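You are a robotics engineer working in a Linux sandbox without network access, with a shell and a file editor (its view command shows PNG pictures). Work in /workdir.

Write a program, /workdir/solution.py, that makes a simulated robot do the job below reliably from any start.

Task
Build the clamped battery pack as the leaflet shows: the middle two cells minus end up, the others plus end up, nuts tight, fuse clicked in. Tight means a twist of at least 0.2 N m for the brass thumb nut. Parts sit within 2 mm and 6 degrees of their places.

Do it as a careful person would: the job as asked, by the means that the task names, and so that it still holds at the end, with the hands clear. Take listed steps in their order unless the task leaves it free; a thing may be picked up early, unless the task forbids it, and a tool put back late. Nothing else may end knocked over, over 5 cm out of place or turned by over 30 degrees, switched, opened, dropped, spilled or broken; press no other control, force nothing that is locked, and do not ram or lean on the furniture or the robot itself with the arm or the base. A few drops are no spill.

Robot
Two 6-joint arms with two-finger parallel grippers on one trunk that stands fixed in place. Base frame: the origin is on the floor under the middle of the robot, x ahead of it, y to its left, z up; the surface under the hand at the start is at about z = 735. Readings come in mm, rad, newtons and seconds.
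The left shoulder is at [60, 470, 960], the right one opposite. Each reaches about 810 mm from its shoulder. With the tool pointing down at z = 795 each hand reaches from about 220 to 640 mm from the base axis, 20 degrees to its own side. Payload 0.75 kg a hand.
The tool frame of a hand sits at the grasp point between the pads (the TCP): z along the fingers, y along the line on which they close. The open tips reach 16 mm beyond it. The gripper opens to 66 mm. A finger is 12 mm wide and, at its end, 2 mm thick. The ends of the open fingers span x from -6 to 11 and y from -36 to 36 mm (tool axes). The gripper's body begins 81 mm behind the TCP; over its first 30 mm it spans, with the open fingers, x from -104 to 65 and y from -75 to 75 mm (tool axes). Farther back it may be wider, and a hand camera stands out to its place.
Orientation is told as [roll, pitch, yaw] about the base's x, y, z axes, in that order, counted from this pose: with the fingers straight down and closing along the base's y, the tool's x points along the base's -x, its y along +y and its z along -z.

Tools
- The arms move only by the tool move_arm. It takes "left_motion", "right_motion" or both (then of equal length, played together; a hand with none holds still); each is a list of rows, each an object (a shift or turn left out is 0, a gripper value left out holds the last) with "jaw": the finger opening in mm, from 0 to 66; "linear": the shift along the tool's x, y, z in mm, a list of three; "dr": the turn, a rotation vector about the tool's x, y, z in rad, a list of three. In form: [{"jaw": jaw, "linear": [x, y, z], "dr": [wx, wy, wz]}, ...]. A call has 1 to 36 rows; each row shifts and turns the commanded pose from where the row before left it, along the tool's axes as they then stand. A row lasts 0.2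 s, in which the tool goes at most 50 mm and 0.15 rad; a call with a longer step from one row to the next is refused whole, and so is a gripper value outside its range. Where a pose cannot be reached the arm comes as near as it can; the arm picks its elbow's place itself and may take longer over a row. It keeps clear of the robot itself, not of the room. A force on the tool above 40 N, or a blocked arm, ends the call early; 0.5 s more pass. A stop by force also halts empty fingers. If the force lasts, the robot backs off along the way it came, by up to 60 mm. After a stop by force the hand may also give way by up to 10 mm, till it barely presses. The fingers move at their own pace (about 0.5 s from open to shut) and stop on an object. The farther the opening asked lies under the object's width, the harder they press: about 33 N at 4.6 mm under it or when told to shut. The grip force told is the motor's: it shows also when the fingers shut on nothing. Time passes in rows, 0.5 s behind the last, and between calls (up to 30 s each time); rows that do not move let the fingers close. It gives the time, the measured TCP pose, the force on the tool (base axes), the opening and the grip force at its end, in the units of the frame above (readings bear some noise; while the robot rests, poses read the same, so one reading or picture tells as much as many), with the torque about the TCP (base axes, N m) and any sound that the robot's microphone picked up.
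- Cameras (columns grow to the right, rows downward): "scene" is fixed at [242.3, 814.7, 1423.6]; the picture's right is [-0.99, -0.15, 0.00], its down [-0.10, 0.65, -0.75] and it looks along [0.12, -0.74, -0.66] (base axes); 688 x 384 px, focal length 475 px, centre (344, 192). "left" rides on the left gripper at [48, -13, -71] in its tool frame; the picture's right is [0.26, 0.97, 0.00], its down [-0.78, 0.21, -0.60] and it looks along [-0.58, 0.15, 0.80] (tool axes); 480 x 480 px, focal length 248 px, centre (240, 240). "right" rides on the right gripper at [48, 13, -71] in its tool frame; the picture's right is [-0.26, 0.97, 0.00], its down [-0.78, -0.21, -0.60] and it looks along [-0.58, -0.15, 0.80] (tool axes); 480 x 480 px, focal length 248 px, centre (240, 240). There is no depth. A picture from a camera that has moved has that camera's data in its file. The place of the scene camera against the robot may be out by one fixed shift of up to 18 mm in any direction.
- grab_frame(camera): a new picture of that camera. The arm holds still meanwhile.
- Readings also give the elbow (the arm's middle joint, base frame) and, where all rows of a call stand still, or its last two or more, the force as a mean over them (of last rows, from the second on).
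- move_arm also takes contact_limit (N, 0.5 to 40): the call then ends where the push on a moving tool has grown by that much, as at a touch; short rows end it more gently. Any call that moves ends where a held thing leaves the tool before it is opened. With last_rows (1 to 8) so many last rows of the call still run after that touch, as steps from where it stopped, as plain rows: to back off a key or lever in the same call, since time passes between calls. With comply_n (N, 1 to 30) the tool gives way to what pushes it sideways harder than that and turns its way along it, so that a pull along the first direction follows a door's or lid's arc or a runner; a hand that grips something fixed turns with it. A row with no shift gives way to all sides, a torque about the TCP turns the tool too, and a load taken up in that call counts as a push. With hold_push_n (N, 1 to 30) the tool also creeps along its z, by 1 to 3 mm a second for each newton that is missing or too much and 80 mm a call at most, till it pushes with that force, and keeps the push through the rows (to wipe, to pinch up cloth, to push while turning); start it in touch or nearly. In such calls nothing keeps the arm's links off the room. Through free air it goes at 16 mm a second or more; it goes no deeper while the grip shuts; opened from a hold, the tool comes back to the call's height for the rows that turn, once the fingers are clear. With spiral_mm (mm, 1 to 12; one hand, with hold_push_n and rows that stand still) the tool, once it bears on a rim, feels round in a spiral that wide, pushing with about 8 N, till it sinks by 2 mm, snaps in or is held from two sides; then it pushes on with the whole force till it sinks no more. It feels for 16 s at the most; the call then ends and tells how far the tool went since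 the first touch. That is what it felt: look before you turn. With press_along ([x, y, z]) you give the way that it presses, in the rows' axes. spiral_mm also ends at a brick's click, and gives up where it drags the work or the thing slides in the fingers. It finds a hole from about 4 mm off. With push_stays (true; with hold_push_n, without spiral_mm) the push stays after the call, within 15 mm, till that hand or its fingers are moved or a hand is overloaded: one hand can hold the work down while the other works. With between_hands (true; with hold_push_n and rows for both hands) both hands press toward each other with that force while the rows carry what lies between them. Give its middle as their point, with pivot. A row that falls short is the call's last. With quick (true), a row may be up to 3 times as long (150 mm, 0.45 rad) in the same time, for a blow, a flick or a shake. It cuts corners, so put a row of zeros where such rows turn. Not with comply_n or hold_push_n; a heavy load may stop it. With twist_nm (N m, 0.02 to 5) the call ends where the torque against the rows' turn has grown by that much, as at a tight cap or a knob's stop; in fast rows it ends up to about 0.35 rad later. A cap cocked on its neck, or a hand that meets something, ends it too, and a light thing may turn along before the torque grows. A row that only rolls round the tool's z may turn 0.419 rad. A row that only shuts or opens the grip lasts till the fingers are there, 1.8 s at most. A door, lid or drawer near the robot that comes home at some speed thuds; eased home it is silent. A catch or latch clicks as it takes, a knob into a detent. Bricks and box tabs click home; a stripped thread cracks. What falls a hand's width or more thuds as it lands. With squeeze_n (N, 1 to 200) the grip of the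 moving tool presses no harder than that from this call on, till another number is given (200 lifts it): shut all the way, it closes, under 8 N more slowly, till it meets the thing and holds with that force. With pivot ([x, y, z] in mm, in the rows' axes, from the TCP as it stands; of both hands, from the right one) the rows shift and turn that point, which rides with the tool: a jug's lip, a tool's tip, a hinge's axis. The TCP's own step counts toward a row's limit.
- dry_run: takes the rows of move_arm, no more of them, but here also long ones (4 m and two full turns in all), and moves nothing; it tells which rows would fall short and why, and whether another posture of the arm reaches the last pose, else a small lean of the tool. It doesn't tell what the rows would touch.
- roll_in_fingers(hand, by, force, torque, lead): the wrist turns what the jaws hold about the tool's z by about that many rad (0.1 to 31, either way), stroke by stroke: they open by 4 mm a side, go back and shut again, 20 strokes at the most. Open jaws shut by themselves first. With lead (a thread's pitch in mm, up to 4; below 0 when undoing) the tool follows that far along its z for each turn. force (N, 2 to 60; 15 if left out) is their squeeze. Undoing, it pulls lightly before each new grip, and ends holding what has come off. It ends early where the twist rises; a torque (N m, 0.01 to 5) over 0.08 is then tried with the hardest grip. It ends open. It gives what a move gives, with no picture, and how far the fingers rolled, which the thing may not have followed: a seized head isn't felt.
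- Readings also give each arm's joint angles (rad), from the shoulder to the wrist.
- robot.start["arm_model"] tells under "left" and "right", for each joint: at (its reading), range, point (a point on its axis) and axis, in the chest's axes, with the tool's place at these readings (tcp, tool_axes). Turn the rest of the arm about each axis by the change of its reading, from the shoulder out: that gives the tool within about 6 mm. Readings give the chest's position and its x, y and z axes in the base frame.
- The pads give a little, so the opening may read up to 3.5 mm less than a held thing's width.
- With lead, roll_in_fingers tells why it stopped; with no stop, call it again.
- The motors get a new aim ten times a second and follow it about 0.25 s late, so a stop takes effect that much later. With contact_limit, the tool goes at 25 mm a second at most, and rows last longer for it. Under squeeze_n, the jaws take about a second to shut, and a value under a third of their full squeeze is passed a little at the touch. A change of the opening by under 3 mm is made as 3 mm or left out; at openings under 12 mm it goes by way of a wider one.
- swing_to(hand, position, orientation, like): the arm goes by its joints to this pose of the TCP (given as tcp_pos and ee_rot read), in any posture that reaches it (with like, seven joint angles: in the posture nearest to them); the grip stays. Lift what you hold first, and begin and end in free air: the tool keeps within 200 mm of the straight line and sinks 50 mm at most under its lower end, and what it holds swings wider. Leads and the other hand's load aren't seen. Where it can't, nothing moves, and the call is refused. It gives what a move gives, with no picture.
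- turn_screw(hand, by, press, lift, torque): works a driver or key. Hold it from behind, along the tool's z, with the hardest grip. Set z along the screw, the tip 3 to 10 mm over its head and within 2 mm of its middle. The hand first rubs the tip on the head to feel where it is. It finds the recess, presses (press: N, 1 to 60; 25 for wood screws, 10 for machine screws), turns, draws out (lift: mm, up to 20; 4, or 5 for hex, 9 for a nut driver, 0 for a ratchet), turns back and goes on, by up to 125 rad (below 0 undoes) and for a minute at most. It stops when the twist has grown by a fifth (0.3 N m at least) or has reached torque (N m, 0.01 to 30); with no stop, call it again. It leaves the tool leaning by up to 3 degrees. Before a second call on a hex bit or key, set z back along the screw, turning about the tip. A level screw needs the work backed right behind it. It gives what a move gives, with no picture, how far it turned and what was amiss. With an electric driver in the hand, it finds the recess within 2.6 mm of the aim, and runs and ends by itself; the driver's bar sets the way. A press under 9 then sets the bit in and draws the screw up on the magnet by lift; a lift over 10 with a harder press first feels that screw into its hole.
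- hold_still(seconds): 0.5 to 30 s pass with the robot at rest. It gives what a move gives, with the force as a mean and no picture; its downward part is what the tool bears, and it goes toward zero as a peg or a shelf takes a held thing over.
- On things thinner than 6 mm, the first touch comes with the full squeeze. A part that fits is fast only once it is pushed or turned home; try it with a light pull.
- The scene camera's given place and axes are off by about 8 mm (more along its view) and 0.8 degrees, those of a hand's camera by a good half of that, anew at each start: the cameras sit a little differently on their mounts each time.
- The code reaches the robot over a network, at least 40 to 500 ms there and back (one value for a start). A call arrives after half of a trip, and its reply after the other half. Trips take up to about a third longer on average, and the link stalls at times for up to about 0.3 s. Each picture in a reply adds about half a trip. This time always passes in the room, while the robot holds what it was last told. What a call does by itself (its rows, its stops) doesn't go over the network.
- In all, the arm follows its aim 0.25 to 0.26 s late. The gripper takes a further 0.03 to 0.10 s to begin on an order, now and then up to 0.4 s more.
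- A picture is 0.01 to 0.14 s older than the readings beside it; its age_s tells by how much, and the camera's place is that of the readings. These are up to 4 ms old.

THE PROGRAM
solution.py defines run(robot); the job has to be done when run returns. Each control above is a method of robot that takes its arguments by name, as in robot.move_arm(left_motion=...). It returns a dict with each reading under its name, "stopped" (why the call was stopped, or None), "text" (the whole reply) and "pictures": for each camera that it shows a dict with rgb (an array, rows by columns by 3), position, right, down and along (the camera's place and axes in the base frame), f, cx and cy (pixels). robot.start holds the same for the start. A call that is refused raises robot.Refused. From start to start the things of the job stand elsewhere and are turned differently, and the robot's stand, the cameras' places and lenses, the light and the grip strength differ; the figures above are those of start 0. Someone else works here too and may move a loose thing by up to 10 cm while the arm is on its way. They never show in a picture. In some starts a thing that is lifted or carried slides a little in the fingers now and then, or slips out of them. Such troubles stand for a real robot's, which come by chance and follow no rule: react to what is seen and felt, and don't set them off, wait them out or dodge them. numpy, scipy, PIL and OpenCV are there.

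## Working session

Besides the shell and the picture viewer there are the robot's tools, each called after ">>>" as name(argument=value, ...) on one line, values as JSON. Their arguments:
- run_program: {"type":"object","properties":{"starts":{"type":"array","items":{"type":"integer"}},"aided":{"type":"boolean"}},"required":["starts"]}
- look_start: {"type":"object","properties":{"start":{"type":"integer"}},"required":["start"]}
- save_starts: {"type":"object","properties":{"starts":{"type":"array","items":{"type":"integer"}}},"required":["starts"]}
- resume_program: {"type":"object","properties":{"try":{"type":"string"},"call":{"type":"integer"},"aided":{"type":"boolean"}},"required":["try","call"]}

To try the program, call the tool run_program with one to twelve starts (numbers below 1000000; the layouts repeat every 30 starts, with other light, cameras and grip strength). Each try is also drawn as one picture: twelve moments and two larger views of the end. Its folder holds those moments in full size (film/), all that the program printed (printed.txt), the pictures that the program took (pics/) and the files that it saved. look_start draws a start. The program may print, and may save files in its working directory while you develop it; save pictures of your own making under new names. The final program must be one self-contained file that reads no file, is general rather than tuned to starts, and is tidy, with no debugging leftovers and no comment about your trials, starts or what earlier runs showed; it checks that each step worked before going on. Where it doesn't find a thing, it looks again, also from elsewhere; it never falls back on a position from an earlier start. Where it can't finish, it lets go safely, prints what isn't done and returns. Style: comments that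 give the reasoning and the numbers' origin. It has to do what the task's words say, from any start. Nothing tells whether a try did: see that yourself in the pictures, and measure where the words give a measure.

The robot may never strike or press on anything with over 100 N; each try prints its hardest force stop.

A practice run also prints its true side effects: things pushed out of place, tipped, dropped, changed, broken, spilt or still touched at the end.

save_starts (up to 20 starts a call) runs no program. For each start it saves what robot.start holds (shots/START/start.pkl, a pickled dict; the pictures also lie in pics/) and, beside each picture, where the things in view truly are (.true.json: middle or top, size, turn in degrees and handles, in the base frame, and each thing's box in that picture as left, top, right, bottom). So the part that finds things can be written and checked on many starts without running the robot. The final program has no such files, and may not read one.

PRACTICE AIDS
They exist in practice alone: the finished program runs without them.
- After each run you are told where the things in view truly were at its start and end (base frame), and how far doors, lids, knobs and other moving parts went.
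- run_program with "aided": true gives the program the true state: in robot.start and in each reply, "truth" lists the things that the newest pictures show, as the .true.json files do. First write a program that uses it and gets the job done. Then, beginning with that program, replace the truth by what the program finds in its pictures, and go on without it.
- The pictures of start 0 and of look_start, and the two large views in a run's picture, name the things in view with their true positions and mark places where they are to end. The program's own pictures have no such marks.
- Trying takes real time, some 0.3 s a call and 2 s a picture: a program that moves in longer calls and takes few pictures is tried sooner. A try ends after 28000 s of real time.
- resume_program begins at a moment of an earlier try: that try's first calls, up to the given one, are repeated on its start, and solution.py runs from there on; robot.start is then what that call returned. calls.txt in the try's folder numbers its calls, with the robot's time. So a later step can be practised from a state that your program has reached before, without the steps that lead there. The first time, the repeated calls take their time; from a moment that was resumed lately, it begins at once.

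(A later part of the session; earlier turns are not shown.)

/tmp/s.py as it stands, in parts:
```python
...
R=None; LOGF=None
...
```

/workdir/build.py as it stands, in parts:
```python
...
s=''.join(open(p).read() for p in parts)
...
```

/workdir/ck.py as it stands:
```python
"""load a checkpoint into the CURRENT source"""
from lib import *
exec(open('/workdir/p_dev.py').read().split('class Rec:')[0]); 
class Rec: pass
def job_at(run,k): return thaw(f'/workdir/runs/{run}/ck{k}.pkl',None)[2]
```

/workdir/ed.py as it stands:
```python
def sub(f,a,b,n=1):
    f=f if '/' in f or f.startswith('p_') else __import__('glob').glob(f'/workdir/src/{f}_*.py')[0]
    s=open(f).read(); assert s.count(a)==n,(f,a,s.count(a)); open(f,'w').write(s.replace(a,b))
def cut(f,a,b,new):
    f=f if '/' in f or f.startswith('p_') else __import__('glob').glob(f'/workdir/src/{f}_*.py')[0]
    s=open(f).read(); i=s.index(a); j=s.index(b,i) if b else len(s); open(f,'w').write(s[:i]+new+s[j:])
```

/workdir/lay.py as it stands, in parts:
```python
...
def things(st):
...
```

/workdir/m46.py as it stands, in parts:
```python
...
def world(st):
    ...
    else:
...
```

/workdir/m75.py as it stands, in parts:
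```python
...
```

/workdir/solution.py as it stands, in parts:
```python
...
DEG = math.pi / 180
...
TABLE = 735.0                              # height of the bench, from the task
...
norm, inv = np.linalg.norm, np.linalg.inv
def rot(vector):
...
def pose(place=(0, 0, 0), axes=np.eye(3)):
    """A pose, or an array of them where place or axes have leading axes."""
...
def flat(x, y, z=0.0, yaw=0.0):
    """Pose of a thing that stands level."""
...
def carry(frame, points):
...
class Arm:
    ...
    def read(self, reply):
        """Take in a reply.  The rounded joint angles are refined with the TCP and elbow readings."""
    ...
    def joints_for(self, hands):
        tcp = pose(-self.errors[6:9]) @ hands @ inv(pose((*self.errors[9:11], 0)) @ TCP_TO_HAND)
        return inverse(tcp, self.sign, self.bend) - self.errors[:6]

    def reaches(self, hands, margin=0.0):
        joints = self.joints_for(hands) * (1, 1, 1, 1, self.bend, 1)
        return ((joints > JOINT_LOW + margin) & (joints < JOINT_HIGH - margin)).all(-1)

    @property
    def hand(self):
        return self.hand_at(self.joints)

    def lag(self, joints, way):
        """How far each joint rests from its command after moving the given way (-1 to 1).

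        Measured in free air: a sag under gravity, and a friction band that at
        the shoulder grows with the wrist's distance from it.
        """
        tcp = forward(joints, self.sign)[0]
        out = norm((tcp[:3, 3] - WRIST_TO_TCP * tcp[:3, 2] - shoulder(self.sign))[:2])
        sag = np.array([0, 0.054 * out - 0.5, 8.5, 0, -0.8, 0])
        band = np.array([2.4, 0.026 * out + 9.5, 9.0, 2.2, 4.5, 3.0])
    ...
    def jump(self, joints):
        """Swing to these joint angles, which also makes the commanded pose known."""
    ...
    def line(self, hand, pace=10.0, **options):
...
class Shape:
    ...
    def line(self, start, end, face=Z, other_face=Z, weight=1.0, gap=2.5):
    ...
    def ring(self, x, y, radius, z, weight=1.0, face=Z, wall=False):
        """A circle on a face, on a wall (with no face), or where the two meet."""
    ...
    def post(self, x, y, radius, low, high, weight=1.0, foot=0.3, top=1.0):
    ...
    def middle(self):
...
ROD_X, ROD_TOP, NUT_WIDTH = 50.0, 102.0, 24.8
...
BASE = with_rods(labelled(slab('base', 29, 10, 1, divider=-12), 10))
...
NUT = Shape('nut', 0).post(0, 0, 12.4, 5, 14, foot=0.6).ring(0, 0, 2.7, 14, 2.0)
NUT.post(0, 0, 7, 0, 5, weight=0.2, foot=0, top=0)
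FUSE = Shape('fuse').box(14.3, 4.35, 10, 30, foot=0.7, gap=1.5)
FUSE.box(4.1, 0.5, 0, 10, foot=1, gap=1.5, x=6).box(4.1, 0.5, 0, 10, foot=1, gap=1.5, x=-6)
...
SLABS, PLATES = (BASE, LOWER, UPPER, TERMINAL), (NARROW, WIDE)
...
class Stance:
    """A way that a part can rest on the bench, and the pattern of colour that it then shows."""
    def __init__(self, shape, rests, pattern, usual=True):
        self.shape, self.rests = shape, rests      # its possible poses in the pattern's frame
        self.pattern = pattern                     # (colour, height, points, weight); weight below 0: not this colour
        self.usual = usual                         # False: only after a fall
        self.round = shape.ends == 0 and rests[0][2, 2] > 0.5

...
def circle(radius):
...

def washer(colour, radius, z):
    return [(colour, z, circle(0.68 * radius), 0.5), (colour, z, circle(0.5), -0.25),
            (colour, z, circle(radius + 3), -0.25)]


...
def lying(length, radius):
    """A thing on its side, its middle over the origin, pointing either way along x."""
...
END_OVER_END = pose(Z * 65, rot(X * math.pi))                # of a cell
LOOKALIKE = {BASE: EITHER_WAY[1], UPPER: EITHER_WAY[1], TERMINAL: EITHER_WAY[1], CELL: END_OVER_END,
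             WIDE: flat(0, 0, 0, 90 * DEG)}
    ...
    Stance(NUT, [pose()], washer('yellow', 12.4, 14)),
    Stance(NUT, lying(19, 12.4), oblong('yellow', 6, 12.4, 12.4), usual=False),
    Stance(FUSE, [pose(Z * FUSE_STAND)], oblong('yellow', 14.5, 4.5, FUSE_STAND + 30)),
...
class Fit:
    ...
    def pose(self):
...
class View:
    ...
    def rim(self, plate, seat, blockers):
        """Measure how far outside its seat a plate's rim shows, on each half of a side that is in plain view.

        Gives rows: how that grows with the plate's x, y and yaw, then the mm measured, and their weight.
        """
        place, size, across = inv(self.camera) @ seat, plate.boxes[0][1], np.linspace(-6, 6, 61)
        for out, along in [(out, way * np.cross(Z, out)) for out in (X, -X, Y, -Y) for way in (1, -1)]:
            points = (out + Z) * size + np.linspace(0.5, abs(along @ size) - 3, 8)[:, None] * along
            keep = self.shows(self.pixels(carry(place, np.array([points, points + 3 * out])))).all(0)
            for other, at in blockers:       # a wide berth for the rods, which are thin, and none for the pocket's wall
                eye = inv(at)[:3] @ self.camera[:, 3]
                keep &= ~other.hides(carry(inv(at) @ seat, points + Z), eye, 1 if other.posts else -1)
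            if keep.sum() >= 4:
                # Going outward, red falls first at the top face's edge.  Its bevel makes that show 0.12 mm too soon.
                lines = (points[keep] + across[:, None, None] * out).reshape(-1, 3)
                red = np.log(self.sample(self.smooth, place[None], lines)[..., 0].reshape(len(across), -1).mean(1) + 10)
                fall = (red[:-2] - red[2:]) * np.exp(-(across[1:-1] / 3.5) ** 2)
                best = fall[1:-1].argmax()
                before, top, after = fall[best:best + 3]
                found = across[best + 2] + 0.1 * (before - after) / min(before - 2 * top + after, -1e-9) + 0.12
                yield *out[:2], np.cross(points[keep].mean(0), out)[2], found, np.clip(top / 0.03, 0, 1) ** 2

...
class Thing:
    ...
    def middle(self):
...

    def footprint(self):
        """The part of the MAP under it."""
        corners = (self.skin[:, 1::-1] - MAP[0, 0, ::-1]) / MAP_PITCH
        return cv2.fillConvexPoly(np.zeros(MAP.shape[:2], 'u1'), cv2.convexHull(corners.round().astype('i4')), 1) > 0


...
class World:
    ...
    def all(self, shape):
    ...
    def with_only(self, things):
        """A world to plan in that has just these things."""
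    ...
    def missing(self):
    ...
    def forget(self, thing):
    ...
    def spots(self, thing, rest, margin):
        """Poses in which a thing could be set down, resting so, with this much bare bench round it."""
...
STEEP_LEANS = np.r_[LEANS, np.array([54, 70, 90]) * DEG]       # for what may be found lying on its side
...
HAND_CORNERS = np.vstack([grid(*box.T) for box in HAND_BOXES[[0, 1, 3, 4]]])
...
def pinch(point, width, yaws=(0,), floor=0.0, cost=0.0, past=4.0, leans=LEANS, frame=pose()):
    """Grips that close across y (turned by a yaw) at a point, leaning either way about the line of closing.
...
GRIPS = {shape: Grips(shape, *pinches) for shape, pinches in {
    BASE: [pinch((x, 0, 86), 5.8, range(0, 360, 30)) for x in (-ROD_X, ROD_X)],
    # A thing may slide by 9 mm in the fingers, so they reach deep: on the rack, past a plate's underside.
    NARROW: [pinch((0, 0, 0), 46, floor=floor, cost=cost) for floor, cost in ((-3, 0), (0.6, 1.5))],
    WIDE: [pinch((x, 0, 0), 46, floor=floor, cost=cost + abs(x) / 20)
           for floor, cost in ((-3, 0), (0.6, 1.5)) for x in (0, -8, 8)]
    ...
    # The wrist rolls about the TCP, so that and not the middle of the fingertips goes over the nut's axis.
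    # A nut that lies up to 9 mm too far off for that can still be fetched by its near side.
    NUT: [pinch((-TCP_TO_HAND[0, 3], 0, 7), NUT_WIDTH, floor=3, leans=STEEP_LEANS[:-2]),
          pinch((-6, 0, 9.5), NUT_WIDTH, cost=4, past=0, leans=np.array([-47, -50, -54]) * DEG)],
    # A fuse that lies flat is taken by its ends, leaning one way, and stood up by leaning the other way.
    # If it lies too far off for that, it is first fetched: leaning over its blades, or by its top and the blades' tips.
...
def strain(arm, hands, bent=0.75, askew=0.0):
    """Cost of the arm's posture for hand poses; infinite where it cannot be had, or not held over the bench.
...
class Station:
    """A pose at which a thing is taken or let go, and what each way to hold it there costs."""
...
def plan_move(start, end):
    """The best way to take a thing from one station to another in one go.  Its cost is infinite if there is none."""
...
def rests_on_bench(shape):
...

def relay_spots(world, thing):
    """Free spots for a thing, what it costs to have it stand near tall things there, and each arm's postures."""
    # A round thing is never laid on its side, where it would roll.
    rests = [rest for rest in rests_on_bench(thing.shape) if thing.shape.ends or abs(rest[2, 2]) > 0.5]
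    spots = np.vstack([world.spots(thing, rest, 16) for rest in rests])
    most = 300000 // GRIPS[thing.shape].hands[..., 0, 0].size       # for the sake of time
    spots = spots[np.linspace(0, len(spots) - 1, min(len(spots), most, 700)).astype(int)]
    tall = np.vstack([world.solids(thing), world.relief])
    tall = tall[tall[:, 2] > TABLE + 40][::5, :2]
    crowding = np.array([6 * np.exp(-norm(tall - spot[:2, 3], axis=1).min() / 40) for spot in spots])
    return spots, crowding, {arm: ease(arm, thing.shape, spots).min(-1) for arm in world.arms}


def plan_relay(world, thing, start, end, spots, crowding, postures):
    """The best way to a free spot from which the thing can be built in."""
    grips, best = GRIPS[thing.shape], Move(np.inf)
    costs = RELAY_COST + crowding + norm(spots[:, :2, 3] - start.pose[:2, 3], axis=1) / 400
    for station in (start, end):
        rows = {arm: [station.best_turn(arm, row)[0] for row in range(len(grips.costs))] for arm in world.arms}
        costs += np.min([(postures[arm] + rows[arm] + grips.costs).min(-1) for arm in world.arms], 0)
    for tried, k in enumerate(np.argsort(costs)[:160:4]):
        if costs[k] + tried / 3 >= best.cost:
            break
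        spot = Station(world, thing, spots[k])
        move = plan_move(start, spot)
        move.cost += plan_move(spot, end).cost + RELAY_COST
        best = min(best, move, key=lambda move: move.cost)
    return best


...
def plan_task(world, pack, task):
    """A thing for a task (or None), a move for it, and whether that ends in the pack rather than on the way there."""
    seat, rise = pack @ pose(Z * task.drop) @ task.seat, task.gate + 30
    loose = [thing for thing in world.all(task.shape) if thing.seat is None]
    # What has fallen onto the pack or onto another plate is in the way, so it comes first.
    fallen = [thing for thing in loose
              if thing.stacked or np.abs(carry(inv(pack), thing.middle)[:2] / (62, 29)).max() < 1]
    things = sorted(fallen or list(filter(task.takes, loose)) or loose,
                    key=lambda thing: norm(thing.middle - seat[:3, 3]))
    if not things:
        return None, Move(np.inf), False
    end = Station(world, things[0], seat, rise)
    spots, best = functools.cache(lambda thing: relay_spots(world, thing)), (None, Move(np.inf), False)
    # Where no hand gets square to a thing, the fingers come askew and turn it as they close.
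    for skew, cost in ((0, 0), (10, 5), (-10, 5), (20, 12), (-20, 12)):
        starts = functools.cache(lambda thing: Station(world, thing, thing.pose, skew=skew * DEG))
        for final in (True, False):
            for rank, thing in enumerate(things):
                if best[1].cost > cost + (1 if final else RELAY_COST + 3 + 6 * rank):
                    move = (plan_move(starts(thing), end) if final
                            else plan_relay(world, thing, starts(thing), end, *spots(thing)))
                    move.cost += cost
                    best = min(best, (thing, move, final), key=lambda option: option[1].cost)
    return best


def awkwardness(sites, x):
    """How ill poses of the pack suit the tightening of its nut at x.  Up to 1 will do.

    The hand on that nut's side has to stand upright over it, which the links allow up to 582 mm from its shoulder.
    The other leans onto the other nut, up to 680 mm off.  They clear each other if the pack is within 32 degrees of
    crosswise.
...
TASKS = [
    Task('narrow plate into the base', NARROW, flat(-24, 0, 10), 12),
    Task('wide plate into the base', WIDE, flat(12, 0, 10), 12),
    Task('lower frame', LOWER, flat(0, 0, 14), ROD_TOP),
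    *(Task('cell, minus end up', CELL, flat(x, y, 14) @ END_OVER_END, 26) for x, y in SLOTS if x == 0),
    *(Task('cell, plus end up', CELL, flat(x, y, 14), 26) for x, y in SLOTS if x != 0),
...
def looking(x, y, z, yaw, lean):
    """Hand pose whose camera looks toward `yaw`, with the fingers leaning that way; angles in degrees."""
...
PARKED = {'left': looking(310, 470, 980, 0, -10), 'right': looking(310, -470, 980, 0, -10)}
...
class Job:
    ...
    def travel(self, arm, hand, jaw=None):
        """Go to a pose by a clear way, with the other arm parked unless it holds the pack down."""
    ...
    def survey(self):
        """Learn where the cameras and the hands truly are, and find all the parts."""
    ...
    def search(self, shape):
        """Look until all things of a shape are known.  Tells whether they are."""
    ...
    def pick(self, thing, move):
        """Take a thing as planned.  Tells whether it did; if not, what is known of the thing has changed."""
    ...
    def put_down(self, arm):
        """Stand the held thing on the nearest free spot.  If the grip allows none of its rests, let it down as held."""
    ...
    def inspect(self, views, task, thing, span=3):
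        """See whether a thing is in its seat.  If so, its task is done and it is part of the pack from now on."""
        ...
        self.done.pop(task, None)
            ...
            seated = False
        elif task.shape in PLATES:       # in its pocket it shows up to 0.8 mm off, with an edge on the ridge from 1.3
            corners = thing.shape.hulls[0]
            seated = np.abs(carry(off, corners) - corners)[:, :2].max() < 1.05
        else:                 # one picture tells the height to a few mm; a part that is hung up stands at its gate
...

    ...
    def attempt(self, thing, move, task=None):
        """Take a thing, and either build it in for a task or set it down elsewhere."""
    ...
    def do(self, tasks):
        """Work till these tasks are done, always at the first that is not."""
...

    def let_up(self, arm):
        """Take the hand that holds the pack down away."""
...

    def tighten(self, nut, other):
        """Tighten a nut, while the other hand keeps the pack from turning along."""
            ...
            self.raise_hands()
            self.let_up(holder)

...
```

View /workdir/v/a.png

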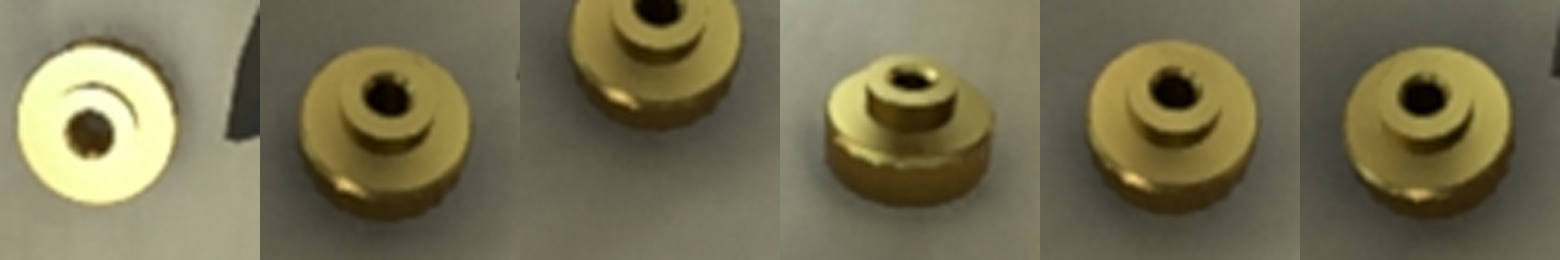

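```bash
cd /workdir && rm -rf src_bak11 && cp -r src src_bak11 && cp solution.py solution_046.py && cat > e29.py <<'EOF'
from ed import *
sub('c','''NUT.post(0, 0, 7, 0, 5, weight=0.2, foot=0, top=0)
''','''NUT.post(0, 0, 6, 0, 5, weight=0.2, foot=0, top=0).ring(0, 0, 6, 0, 0.5, -Z).ring(0, 0, 2.9, 0, 2.0, -Z)
''')
sub('c','''def washer(colour, radius, z):
    return [(colour, z, circle(0.68 * radius), 0.5), (colour, z, circle(0.5), -0.25),''','''def washer(colour, radius, z, hub=0):
    return [(colour, z, circle(0.68 * radius), 0.5), (colour, z + hub, circle(0.5), -0.25),''')
sub('c','''LOOKALIKE = {''','''UPTURNED = pose(Z * 14, rot(X * math.pi))                    # of a nut
LOOKALIKE = {''')
sub('c','''    Stance(NUT, lying(19''','''    Stance(NUT, [UPTURNED], washer('yellow', 12.4, 9, hub=5), usual=False),
    Stance(NUT, lying(19''')
sub('c',"shape.ends == 0 and rests[0][2, 2] > 0.5","shape.ends == 0 and abs(rests[0][2, 2]) > 0.5")
sub('e','''    def footprint(self):''','''    @property
    def upturned(self):
        """Whether it is a nut that has fallen with its hub up."""
        return self.shape is NUT and self.pose[2, 2] < -0.5

    def footprint(self):''')
sub('f','''leans=np.array([-47, -50, -54]) * DEG)],
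''','''leans=np.array([-47, -50, -54]) * DEG),
          pinch((0, 0, 4.5), NUT_WIDTH, floor=1.2, past=2, leans=np.array([-41, -47, -54]) * DEG, frame=UPTURNED)],
''')
sub('f','''can still be fetched by its near side.
''','''can still be fetched by its near side.
    # One that is upturned is taken leaning one way, and laid on its side by leaning the other way.
''')
sub('f','''    # A round thing is never laid on its side, where it would roll.
    rests = [rest for rest in rests_on_bench(thing.shape) if thing.shape.ends or abs(rest[2, 2]) > 0.5]
''','''    # A round thing may roll on its side, so it is laid there only to be turned over, which no one grip can do.
    rests = [rest for rest in rests_on_bench(thing.shape)
             if thing.shape.ends or (abs(rest[2, 2]) < 0.5) == thing.upturned]
''')
sub('f','''                    move = (plan_move(starts(thing), end) if final
                            else plan_relay(world, thing, starts(thing), end, *spots(thing)))
''','''                    onward = Station(world, thing, thing.pose @ UPTURNED) if thing.upturned else end
                    move = (plan_move(starts(thing), end) if final
                            else plan_relay(world, thing, starts(thing), onward, *spots(thing)))
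''')
sub('f','The best way to a free spot from which the thing can be built in.','The best way to a free spot from which the thing can be taken on to the end.')
cut('g','    def let_up(self','    def tighten(','''    def let_up(self, arm, other):
        """Take the hand that holds the pack down away.

        The robot may refuse so wide a swing.  Then the other hand makes room, and the swing is cut into shorter ones.
        """
        if arm.joints[4] < 0:
            arm.line(pose(Z * 90) @ arm.hand)
        for swings in (1, 1, 3, 6):
            arm.bend = 1
            for joints in np.linspace(arm.joints, arm.joints_for(PARKED[arm.side]), swings + 1)[1:]:
                arm.jump(joints)
            if arm.joints[4] > 0:
                return
            arm.bend = -1
            self.travel(other, PARKED[other.side])

''')
sub('g','self.let_up(holder)','self.let_up(holder, arm)')
EOF
python3 e29.py; cat build.py; cat > p_t47.py <<'EOF'
import traceback
class Spy:
    def __init__(s,r): s.r=r; s.start=r.start; s.Refused=r.Refused; s.truth=None
    def __getattr__(s,name):
        def call(**kw):
            try: rep=getattr(s.r,name)(**kw)
            except s.Refused as e: print('REFUSED',name,str(e)[:400]); raise
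            if rep.get('truth'): s.truth=rep['truth']
            if name!='grab_frame' and ('out of reach' in rep['text'] or 'would meet' in rep['text']): print('!!',rep['text'][:200])
            return rep
        return call
def run(robot):
    robot=Spy(robot); job=Job(robot); w=job.world; np.set_printoptions(suppress=True,precision=2)
    job.survey(); L,R=job.arms
    def tell(tag):
        print(tag,[(t.middle.round().tolist(),t.pose[2,2].round(2)) for t in w.all(NUT)])
    try:
        job.pack=w.all(BASE)[0].pose; task=TASKS[15]
        a,b=sorted(w.all(NUT),key=lambda t:norm(t.middle[:2]-(420,60))); tell('start')
        b.seat=pose()
        prop=Thing.upturned; Thing.upturned=True
        m=plan_relay(w,a,Station(w,a,a.pose),Station(w,a,a.pose@UPTURNED),*relay_spots(w,a)); Thing.upturned=prop
        print('lay',m.cost,m.arm.side,m.end[:3,3]); job.attempt(a,m); tell('laid')
        if NUT in w.missing(): job.search(NUT); tell('found')
        a=next(t for t in w.all(NUT) if t is not b); sp,cr,po=relay_spots(w,a); k=sp[:,2,2]<0
        m=plan_relay(w,a,Station(w,a,a.pose),Station(w,a,flat(420,60,TABLE)@UPTURNED),sp[k],cr[k],{x:y[k] for x,y in po.items()})
        print('upturn',m.cost,m.arm.side,m.end[:3,3]); job.attempt(a,m); tell('upturned')
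        if a in w.things: w.forget(a)
        for i in range(12):
            if NUT in w.missing(): job.search(NUT); tell('searched'); continue
            t,m,final=plan_task(w,job.pack,task)
            print('plan',t and t.pose[2,2].round(2),m.cost,final,m.arm and (m.arm.side,m.end[:3,3],m.end[2,2].round(2)))
            if t is None: w.forget(next(t for t in w.all(NUT) if t is not b)); continue
            if final:
                if job.pick(t,m): job.put_down(m.arm); tell('DONE'); break
                tell('pick refused'); continue
            job.attempt(t,m); tell('moved')
    except Exception: traceback.print_exc(file=__import__('sys').stdout)
    try:
        near,far=Thing(NUT,flat(331,115,TABLE+91)),Thing(NUT,flat(319,215,TABLE+91))
        for roll in (0,1.3,2.5,-1.3):
            job.travel(L,PARKED['left']); job.travel(R,PARKED['right']); R.grip(0); R.bend=-1
            hands = np.array([looking(*carry(near.pose, Z * 18.5), yaw, 66) for yaw in range(0, 360, 5)])
            gaps = np.array([norm((carry(hand, HAND_CORNERS * (1, -1, 1)) - far.middle)[:, :2], axis=1).min() for hand in hands])
            costs = strain(R, hands) + (np.maximum(150 - gaps, 0) / 6) ** 2
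            hand = hands[(costs + np.minimum(strain(R, pose(Z * 90) @ hands), 20)).argmin()]
            R.jump(R.joints_for(pose(Z*90)@hand)); R.line(pose(Z*3)@hand)
            at, grip = pose(Z * 36) @ far.pose, GRIPS[NUT].hands[0, 0]
            job.travel(L,at @ flat(0, 0, 0, roll - L.joints_for(at @ grip)[5]) @ grip)
            print('roll',roll,R.joints,L.joints); job.let_up(R,L); print('  ->',R.joints,R.bend)
    except Exception: traceback.print_exc(file=__import__('sys').stdout)
EOF
python3 build.py p_t47.py; tail -3 solution.py | cut -c1-100
```

```text
import sys,glob
parts=sorted(glob.glob('/workdir/src/[a-y]_*.py'))
s=''.join(open(p).read() for p in parts)
for extra in sys.argv[1:]: s+='\n\n'+open('/workdir/'+extra).read()
open('/workdir/solution.py','w').write(s)
            job.travel(L,at @ flat(0, 0, 0, roll - L.joints_for(at @ grip)[5]) @ grip)
            print('roll',roll,R.joints,L.joints); job.let_up(R,L); print('  ->',R.joints,R.bend)
    except Exception: traceback.print_exc(file=__import__('sys').stdout)
```

>>> run_program(starts=[191,189], aided=true)

```text
start 191: the program ran to its end; ended at 485 s after 212 calls; force stops 0; side effects: none; picture: runs/047_start191/film.png
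truly, at the start (base frame, mm): pack base middle [402.0, 33.0, 786.0], turned -179.0 degrees; narrow copper plate middle [309.0, 361.0, 749.0], turned -90.0 degrees; wide copper plate middle [309.0, 311.0, 749.0], turned -90.0 degrees; wide copper plate middle [308.0, 243.0, 749.0], turned -90.0 degrees; narrow copper plate middle [308.0, 189.0, 749.0], turned -90.0 degrees; lower cell frame middle [404.0, 337.0, 741.0], turned 85.0 degrees; pack cell middle [285.0, -44.0, 771.0], turned -94.0 degrees; pack cell middle [324.0, -89.0, 771.0], turned -94.0 degrees; pack cell middle [280.0, -128.0, 771.0], turned -94.0 degrees; pack cell middle [327.0, -47.0, 771.0], turned -94.0 degrees; pack cell middle [282.0, -86.0, 771.0], turned -94.0 degrees; pack cell middle [322.0, -131.0, 771.0], turned -94.0 degrees; spacer sleeve middle [530.0, 222.0, 758.0], turned 34.0 degrees; spacer sleeve middle [354.0, 126.0, 758.0], turned -29.0 degrees; upper cell frame middle [507.0, 338.0, 740.0], turned -109.0 degrees; terminal plate middle [556.0, 101.0, 744.0], turned -23.0 degrees
truly, at the end (base frame, mm): pack base middle [400.0, 24.0, 786.0], turned 171.0 degrees; narrow copper plate middle [309.0, 361.0, 749.0], turned -90.0 degrees; wide copper plate middle [309.0, 311.0, 749.0], turned -90.0 degrees; wide copper plate middle [308.0, 243.0, 749.0], turned -90.0 degrees; narrow copper plate middle [308.0, 189.0, 749.0], turned -90.0 degrees; lower cell frame middle [404.0, 337.0, 741.0], turned 85.0 degrees; pack cell middle [285.0, -44.0, 771.0], turned -94.0 degrees; pack cell middle [324.0, -89.0, 771.0], turned -94.0 degrees; pack cell middle [280.0, -128.0, 771.0], turned -94.0 degrees; pack cell middle [327.0, -47.0, 771.0], turned -94.0 degrees; pack cell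 middle [282.0, -86.0, 771.0], turned -94.0 degrees; spacer sleeve middle [530.0, 222.0, 758.0], turned 34.0 degrees; spacer sleeve middle [354.0, 126.0, 758.0], turned -29.0 degrees; upper cell frame middle [507.0, 338.0, 740.0], turned -109.0 degrees; terminal plate middle [556.0, 101.0, 744.0], turned -23.0 degrees; brass thumb nut middle [411.0, 225.0, 742.0], turned 73.0 degrees
start [([417.0, -83.0, 742.0], np.float64(1.0)), ([628.0, -40.0, 742.0], np.float64(1.0))]
lay 71.9524895128016 right [ 474.28 -129.28  747.4 ]
laid [([483.0, -133.0, 747.0], np.float64(-0.0)), ([628.0, -40.0, 742.0], np.float64(1.0))]
upturn 39.00832606111007 right [553. -40. 749.]
upturned [([554.0, -35.0, 742.0], np.float64(-1.0)), ([628.0, -40.0, 742.0], np.float64(1.0))]
searched [([628.0, -40.0, 742.0], np.float64(1.0)), ([554.0, -37.0, 742.0], np.float64(-1.0))]
plan -1.0 27.436012444368437 False ('left', array([397. , 226.5, 747.4]), np.float64(-0.0))
moved [([628.0, -40.0, 742.0], np.float64(1.0))]
searched [([628.0, -40.0, 742.0], np.float64(1.0)), ([394.0, 232.0, 747.0], np.float64(0.0))]
plan 0.0 16.740911465076557 False ('left', array([397., 236., 735.]), np.float64(1.0))
!! t: 338.5
left_tcp_pos: [410.5, 210.2, 761.6]
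left_ee_rot: [-0.112, -0.914, 2.051]
left_ft_force: [-9.1, 11.0, 3.9]
left_wrist_torque: [-0.2, -0.13, -0.04]
left_gripper_width: 30.2
left_grasp_force: 0.
moved [([628.0, -40.0, 742.0], np.float64(1.0)), ([401.0, 228.0, 742.0], np.float64(1.0))]
plan 1.0 2.4098641690494333 True ('left', array([450.05,  32.16, 832.  ]), np.float64(1.0))
DONE [([628.0, -40.0, 742.0], np.float64(1.0)), ([408.0, 225.0, 742.0], np.float64(1.0))]
roll 0 [ 1.03  0.73  1.6  -0.86 -0.46  0.72] [ 0.79  0.18  1.96 -0.04  0.99 -0.  ]
  -> [ 0.01 -0.16  2.01 -0.01  1.48  0.09] 1
roll 1.3 [ 1.03  0.73  1.61 -0.85 -0.46  0.71] [ 0.79  0.18  1.96 -0.04  0.99  1.29]
  -> [ 0.01 -0.16  2.   -0.01  1.48  0.09] 1
roll 2.5 [ 1.03  0.72  1.61 -0.85 -0.46  0.72] [ 0.79  0.18  1.96 -0.04  0.99  2.5 ]
REFUSED swing_to it found no way there; nothing moved
  -> [ 0.01 -0.17  2.01 -0.01  1.48  0.09] 1
roll -1.3 [ 1.03  0.73  1.61 -0.85 -0.46  0.71] [ 0.79  0.18  1.96 -0.04  0.99 -1.3 ]
  -> [ 0.01 -0.16  2.01 -0.01  1.48  0.09] 1

start 189: the program ran to its end; ended at 609 s after 239 calls; force stops 0; side effects: none; picture: runs/047_start189/film.png
truly, at the start (base frame, mm): pack base middle [464.0, -21.0, 786.0], turned -93.0 degrees; narrow copper plate middle [301.0, 294.0, 749.0], turned -87.0 degrees; wide copper plate middle [303.0, 244.0, 749.0], turned -87.0 degrees; wide copper plate middle [307.0, 176.0, 749.0], turned -87.0 degrees; narrow copper plate middle [310.0, 122.0, 749.0], turned -87.0 degrees; lower cell frame middle [419.0, 174.0, 741.0], turned -94.0 degrees; pack cell middle [297.0, -112.0, 771.0], turned -98.0 degrees; pack cell middle [333.0, -160.0, 771.0], turned -98.0 degrees; pack cell middle [285.0, -196.0, 771.0], turned -98.0 degrees; pack cell middle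 [339.0, -119.0, 771.0], turned -98.0 degrees; pack cell middle [291.0, -154.0, 771.0], turned -98.0 degrees; pack cell middle [327.0, -202.0, 771.0], turned -98.0 degrees; spacer sleeve middle [507.0, -220.0, 758.0], turned -56.0 degrees; spacer sleeve middle [362.0, -9.0, 758.0], turned 159.0 degrees; upper cell frame middle [503.0, 234.0, 740.0], turned -97.0 degrees; terminal plate middle [581.0, 69.0, 744.0], turned -15.0 degrees
truly, at the end (base frame, mm): pack base middle [464.0, -21.0, 786.0], turned -93.0 degrees; narrow copper plate middle [301.0, 294.0, 749.0], turned -87.0 degrees; wide copper plate middle [303.0, 244.0, 749.0], turned -87.0 degrees; wide copper plate middle [307.0, 176.0, 749.0], turned -87.0 degrees; narrow copper plate middle [310.0, 122.0, 749.0], turned -87.0 degrees; lower cell frame middle [419.0, 174.0, 741.0], turned -94.0 degrees; pack cell middle [297.0, -112.0, 771.0], turned -98.0 degrees; pack cell middle [333.0, -160.0, 771.0], turned -98.0 degrees; pack cell middle [285.0, -196.0, 771.0], turned -98.0 degrees; pack cell middle [339.0, -119.0, 771.0], turned -98.0 degrees; pack cell middle [291.0, -154.0, 771.0], turned -98.0 degrees; pack cell middle [327.0, -202.0, 771.0], turned -98.0 degrees; spacer sleeve middle [507.0, -220.0, 758.0], turned -56.0 degrees; upper cell frame middle [503.0, 234.0, 740.0], turned -97.0 degrees; terminal plate middle [581.0, 69.0, 744.0], turned -15.0 degrees; brass thumb nut middle [415.0, -121.0, 747.0], turned 21.0 degrees
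start [([582.0, -51.0, 742.0], np.float64(1.0)), ([547.0, -169.0, 742.0], np.float64(1.0))]
lay 26.37860534488869 right [ 393.36 -103.22  747.4 ]
laid [([395.0, -110.0, 747.0], np.float64(-0.0)), ([547.0, -169.0, 742.0], np.float64(1.0))]
upturn 24.951920263505446 right [ 409. -124.  749.]
upturned [([413.0, -125.0, 742.0], np.float64(-1.0)), ([548.0, -169.0, 742.0], np.float64(1.0))]
searched [([548.0, -169.0, 742.0], np.float64(1.0)), ([412.0, -128.0, 744.0], np.float64(-1.0))]
plan -1.0 34.92486665134395 False ('right', array([ 412.64, -132.78,  747.4 ]), np.float64(0.0))
moved [([548.0, -169.0, 742.0], np.float64(1.0))]
searched [([548.0, -169.0, 742.0], np.float64(1.0)), ([414.0, -125.0, 747.0], np.float64(0.0))]
plan None inf False None
searched [([548.0, -169.0, 742.0], np.float64(1.0)), ([414.0, -125.0, 747.0], np.float64(0.0))]
plan None inf False None
searched [([548.0, -169.0, 742.0], np.float64(1.0)), ([414.0, -124.0, 747.0], np.float64(0.0))]
plan None inf False None
searched [([548.0, -169.0, 742.0], np.float64(1.0)), ([409.0, -113.0, 757.0], np.float64(-0.1))]
plan None inf False None
searched [([548.0, -169.0, 742.0], np.float64(1.0)), ([414.0, -125.0, 745.0], np.float64(-0.01))]
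plan None inf False None
roll 0 [ 1.03  0.72  1.61 -0.84 -0.48  0.64] [ 0.78  0.18  1.96 -0.05  1.03  0.  ]
  -> [ 0.01 -0.17  2.02  0.01  1.46  0.01] 1
roll 1.3 [ 1.03  0.72  1.61 -0.83 -0.48  0.63] [ 0.78  0.18  1.96 -0.04  1.03  1.29]
  -> [ 0.01 -0.17  2.01  0.01  1.47  0.01] 1
roll 2.5 [ 1.03  0.72  1.61 -0.83 -0.48  0.63] [ 0.78  0.18  1.96 -0.04  1.03  2.5 ]
  -> [ 0.01 -0.17  2.02  0.01  1.46  0.01] 1
roll -1.3 [ 1.04  0.72  1.61 -0.83 -0.48  0.63] [ 0.78  0.18  1.96 -0.04  1.03 -1.3 ]
  -> [ 0.01 -0.17  2.02  0.01  1.46  0.01] 1
```

```bash
cd /workdir; python3 sp.py 047_start189 60-215 1 10 v/a.png
```

```text
35
```

View /workdir/v/a.png

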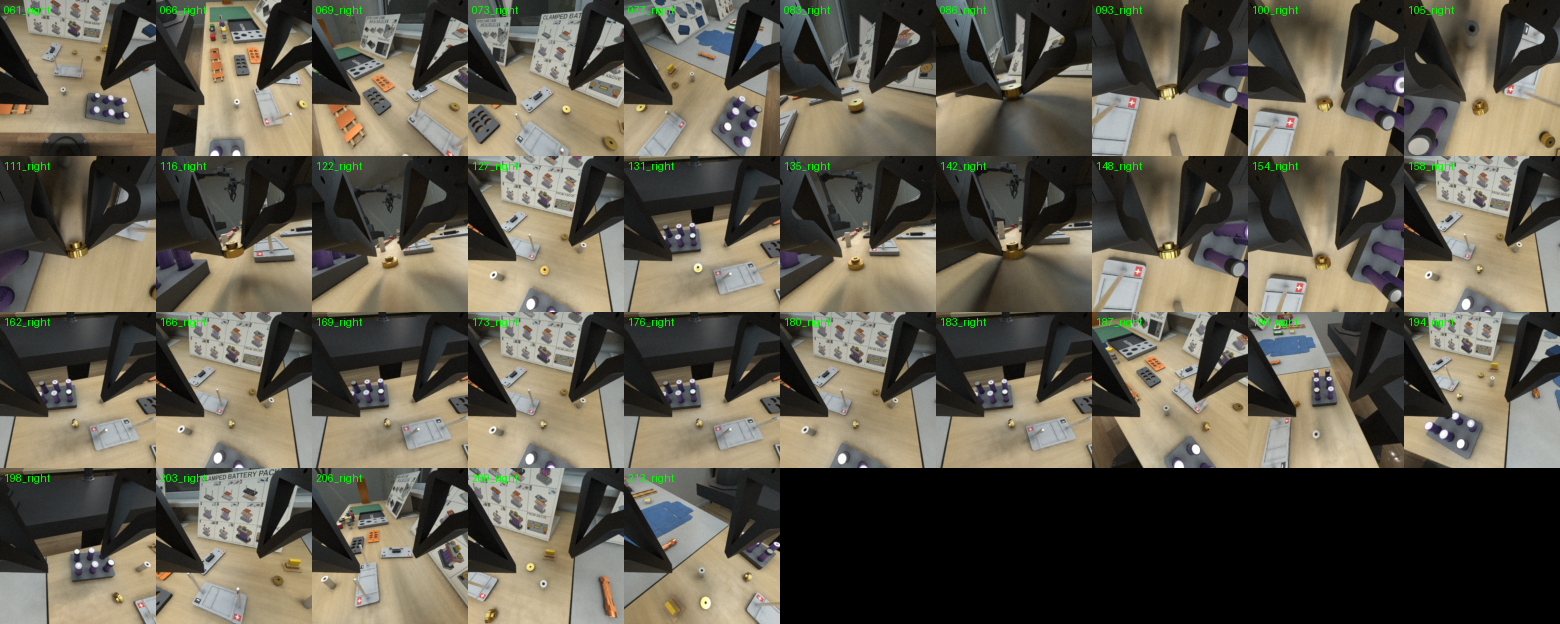

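```bash
cd /workdir && cat > e30.py <<'EOF'
from ed import *
cut('e','''    @property
    def upturned(self):''','    def footprint(self):','')
sub('f','floor=3, leans=STEEP_LEANS[:-2]),','floor=3, leans=STEEP_LEANS),')
cut('f','def relay_spots(','    spots = np.vstack([world.spots(thing, rest, 16)','''def relay_spots(world, thing, on_side=False):
    """Free spots for a thing, what it costs to have it stand near tall things there, and each arm's postures."""
    # A round thing may roll on its side, so it is laid there only if that is asked for.
    rests = [rest for rest in rests_on_bench(thing.shape) if thing.shape.ends or (abs(rest[2, 2]) < 0.5) == on_side]
''')
sub('f','''                    onward = Station(world, thing, thing.pose @ UPTURNED) if thing.upturned else end
''','')
sub('f','starts(thing), onward, *spots(thing)))','starts(thing), end, *spots(thing)))')
sub('f','''                    best = min(best, (thing, move, final), key=lambda option: option[1].cost)
    return best
''','''                    best = min(best, (thing, move, final), key=lambda option: option[1].cost)
    # No one grip turns a fallen nut over, or stands it up however it lies.  Then it is first laid on its side to suit.
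    for thing in things:
        if not best[0] and thing.shape is NUT and thing.pose[2, 2] < 0.5:
            upright = Station(world.with_only([]), thing, flat(420, 0, TABLE))       # mid bench, for either hand
            move = plan_relay(world, thing, Station(world, thing, thing.pose), upright, *relay_spots(world, thing, True))
            best = (thing, move, False) if move.arm else best
    return best
''')
EOF
python3 e30.py; export OMP_NUM_THREADS=1 OPENBLAS_NUM_THREADS=1; python3 build.py; awk 'length>120{print FILENAME": "FNR": "$0}' solution.py; cat > m93.py <<'EOF'
from ck import *
job=job_at('041_start141',15); w=job.world; task=TASKS[15]; print(job.pack[:3,3])
nuts=[t for t in w.all(NUT) if t.seat is None]; w.things.remove(nuts[1]); n=nuts[0]; at=n.pose[:2,3].copy(); print(at)
cases=[('up',flat(*at,TABLE)),('over',flat(*at,TABLE)@UPTURNED),('over',flat(600,-100,TABLE)@UPTURNED)]+[('side%d'%y,flat(*at,TABLE,y*DEG)@lying(19,12.4)[0]) for y in (0,90,180,270)]
for name,p in cases[int(sys.argv[1])::2]:
    n.pose=p; t0=time.time(); out=[]
    for i in range(4):
        t,m,f=plan_task(w,job.pack,task); out.append((round(m.cost,1),f,m.arm and (m.arm.side,m.end[:3,3].round().tolist(),round(m.end[2,2],1))))
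        if f or not t: break
        n.pose=m.end
    print(name,*out,round(time.time()-t0,1))
EOF
python3 m93.py 0 > v/o0.txt & python3 m93.py 1; wait; cat v/o0.txt
```

```text
solution.py: 1643:             move = plan_relay(world, thing, Station(world, thing, thing.pose), upright, *relay_spots(world, thing, True))
[390.86490937  29.61073189 735.33229109]
[542.30787712 -63.19264919]
over (np.float64(29.1), False, ('right', [442.0, -188.0, 747.0], np.float64(0.0))) (np.float64(25.1), False, ('right', [277.0, -64.0, 735.0], np.float64(1.0))) (np.float64(0.8), True, ('left', [394.0, 80.0, 832.0], np.float64(1.0))) 9.6
side0 (np.float64(24.8), False, ('right', [412.0, -196.0, 747.0], np.float64(0.0))) (np.float64(23.2), False, ('right', [277.0, -64.0, 735.0], np.float64(1.0))) (np.float64(0.8), True, ('left', [394.0, 80.0, 832.0], np.float64(1.0))) 12.6
side180 (np.float64(24.5), False, ('right', [277.0, -64.0, 735.0], np.float64(1.0))) (np.float64(0.8), True, ('left', [394.0, 80.0, 832.0], np.float64(1.0))) 5.2
[390.86490937  29.61073189 735.33229109]
[542.30787712 -63.19264919]
up (np.float64(9.6), False, ('right', [277.0, -64.0, 735.0], np.float64(1.0))) (np.float64(0.8), True, ('left', [394.0, 80.0, 832.0], np.float64(1.0))) 1.3
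over (np.float64(29.3), False, ('right', [442.0, -188.0, 747.0], np.float64(0.0))) (np.float64(25.1), False, ('right', [277.0, -64.0, 735.0], np.float64(1.0))) (np.float64(0.8), True, ('left', [394.0, 80.0, 832.0], np.float64(1.0))) 8.8
side90 (np.float64(22.5), False, ('right', [424.0, -168.0, 747.0], np.float64(0.0))) (np.float64(21.1), False, ('right', [277.0, -64.0, 735.0], np.float64(1.0))) (np.float64(0.8), True, ('left', [394.0, 80.0, 832.0], np.float64(1.0))) 6.8
side270 (np.float64(18.9), False, ('right', [277.0, -64.0, 735.0], np.float64(1.0))) (np.float64(0.8), True, ('left', [394.0, 80.0, 832.0], np.float64(1.0))) 4.6
```

```bash
cd /workdir && cat > e31.py <<'EOF'
from ed import *
sub('f','''            move = plan_relay(world, thing, Station(world, thing, thing.pose), upright, *relay_spots(world, thing, True))
''','''            move = plan_relay(world, thing, Station(world, thing, thing.pose), upright,
                              *relay_spots(world, thing, on_side=True))
''')
sub('d',"Its bevel makes that show 0.12 mm too soon.","As measured, it does so 0.12 mm too soon.")
sub('g','''        elif task.shape in PLATES:       # in its pocket it shows up to 0.8 mm off, with an edge on the ridge from 1.3
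''','''        elif task.shape in PLATES:
            # Its corners show up to 0.8 mm off when it is in its pocket, and 1.3 or more with an edge up on the ridge.
''')
EOF
python3 e31.py; export OMP_NUM_THREADS=1 OPENBLAS_NUM_THREADS=1; python3 build.py; awk 'length>120{print FILENAME": "FNR": "$0}' solution.py; python3 -c "
import ast,builtins
t=ast.parse(open('solution.py').read()); import solution
names={n.id for n in ast.walk(t) if isinstance(n,ast.Name) and isinstance(n.ctx,ast.Load)}
stored={n.id for n in ast.walk(t) if isinstance(n,ast.Name) and not isinstance(n.ctx,ast.Load)}|{a.arg for a in ast.walk(t) if isinstance(a,ast.arg)}|{n.name for n in ast.walk(t) if isinstance(n,(ast.FunctionDef,ast.ExceptHandler))}
print('undefined',names-stored-set(dir(solution))-set(dir(builtins)))"; diff <(cat src_bak11/*.py) solution.py; grep -n "upturned" solution.py; python3 m75.py | tail -6
```

```text
undefined set()
527c527
< NUT.post(0, 0, 7, 0, 5, weight=0.2, foot=0, top=0)
---
> NUT.post(0, 0, 6, 0, 5, weight=0.2, foot=0, top=0).ring(0, 0, 6, 0, 0.5, -Z).ring(0, 0, 2.9, 0, 2.0, -Z)
545c545
<         self.round = shape.ends == 0 and rests[0][2, 2] > 0.5
---
>         self.round = shape.ends == 0 and abs(rests[0][2, 2]) > 0.5
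578,579c578,579
< def washer(colour, radius, z):
<     return [(colour, z, circle(0.68 * radius), 0.5), (colour, z, circle(0.5), -0.25),
---
> def washer(colour, radius, z, hub=0):
>     return [(colour, z, circle(0.68 * radius), 0.5), (colour, z + hub, circle(0.5), -0.25),
597a598
> UPTURNED = pose(Z * 14, rot(X * math.pi))                    # of a nut
615a617
>     Stance(NUT, [UPTURNED], washer('yellow', 12.4, 9, hub=5), usual=False),
987c989
<                 # Going outward, red falls first at the top face's edge.  Its bevel makes that show 0.12 mm too soon.
---
>                 # Going outward, red falls first at the top face's edge.  As measured, it does so 0.12 mm too soon.
1423,1424c1425,1428
<     NUT: [pinch((-TCP_TO_HAND[0, 3], 0, 7), NUT_WIDTH, floor=3, leans=STEEP_LEANS[:-2]),
<           pinch((-6, 0, 9.5), NUT_WIDTH, cost=4, past=0, leans=np.array([-47, -50, -54]) * DEG)],
---
>     # One that is upturned is taken leaning one way, and laid on its side by leaning the other way.
>     NUT: [pinch((-TCP_TO_HAND[0, 3], 0, 7), NUT_WIDTH, floor=3, leans=STEEP_LEANS),
>           pinch((-6, 0, 9.5), NUT_WIDTH, cost=4, past=0, leans=np.array([-47, -50, -54]) * DEG),
>           pinch((0, 0, 4.5), NUT_WIDTH, floor=1.2, past=2, leans=np.array([-41, -47, -54]) * DEG, frame=UPTURNED)],
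1537c1541
< def relay_spots(world, thing):
---
> def relay_spots(world, thing, on_side=False):
1539,1540c1543,1544
<     # A round thing is never laid on its side, where it would roll.
<     rests = [rest for rest in rests_on_bench(thing.shape) if thing.shape.ends or abs(rest[2, 2]) > 0.5]
---
>     # A round thing may roll on its side, so it is laid there only if that is asked for.
>     rests = [rest for rest in rests_on_bench(thing.shape) if thing.shape.ends or (abs(rest[2, 2]) < 0.5) == on_side]
1551c1555
<     """The best way to a free spot from which the thing can be built in."""
---
>     """The best way to a free spot from which the thing can be taken on to the end."""
1634a1639,1645
>     # No one grip turns a fallen nut over, or stands it up however it lies.  Then it is first laid on its side to suit.
>     for thing in things:
>         if not best[0] and thing.shape is NUT and thing.pose[2, 2] < 0.5:
>             upright = Station(world.with_only([]), thing, flat(420, 0, TABLE))       # mid bench, for either hand
>             move = plan_relay(world, thing, Station(world, thing, thing.pose), upright,
>                               *relay_spots(world, thing, on_side=True))
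>             best = (thing, move, False) if move.arm else best
2192c2203,2204
<         elif task.shape in PLATES:       # in its pocket it shows up to 0.8 mm off, with an edge on the ridge from 1.3
---
>         elif task.shape in PLATES:
>             # Its corners show up to 0.8 mm off when it is in its pocket, and 1.3 or more with an edge up on the ridge.
2437,2438c2449,2453
<     def let_up(self, arm):
<         """Take the hand that holds the pack down away."""
---
>     def let_up(self, arm, other):
>         """Take the hand that holds the pack down away.
> 
>         The robot may refuse so wide a swing.  Then the other hand makes room, and the swing is cut into shorter ones.
>         """
2441,2442c2456,2463
<         arm.bend = 1
<         arm.jump(arm.joints_for(PARKED[arm.side]))
---
>         for swings in (1, 1, 3, 6):
>             arm.bend = 1
>             for joints in np.linspace(arm.joints, arm.joints_for(PARKED[arm.side]), swings + 1)[1:]:
>                 arm.jump(joints)
>             if arm.joints[4] > 0:
>                 return
>             arm.bend = -1
>             self.travel(other, PARKED[other.side])
2463c2484
<             self.let_up(holder)
---
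>             self.let_up(holder, arm)
1425:    # One that is upturned is taken leaning one way, and laid on its side by leaning the other way.
041_start129 narrow plate [316.3 249.8 755.5] [0.   0.03 1.  ]
True 1.2916757741189704 True ('left', array([  0.,   0.,  -3., 180.,  -0.,   0.]), array([-0.03, -0.  , -1.  ]))
t 6.041519641876221
038_start33 upper frame [338.9 -20.  789.7] [0.84 0.   0.54]
True 4.480313332185792 True ('right', array([  -2.,    0.,    3.,   -0., -154.,   -0.]), array([-0.51,  0.04, -0.86]))
t 10.80854868888855
```

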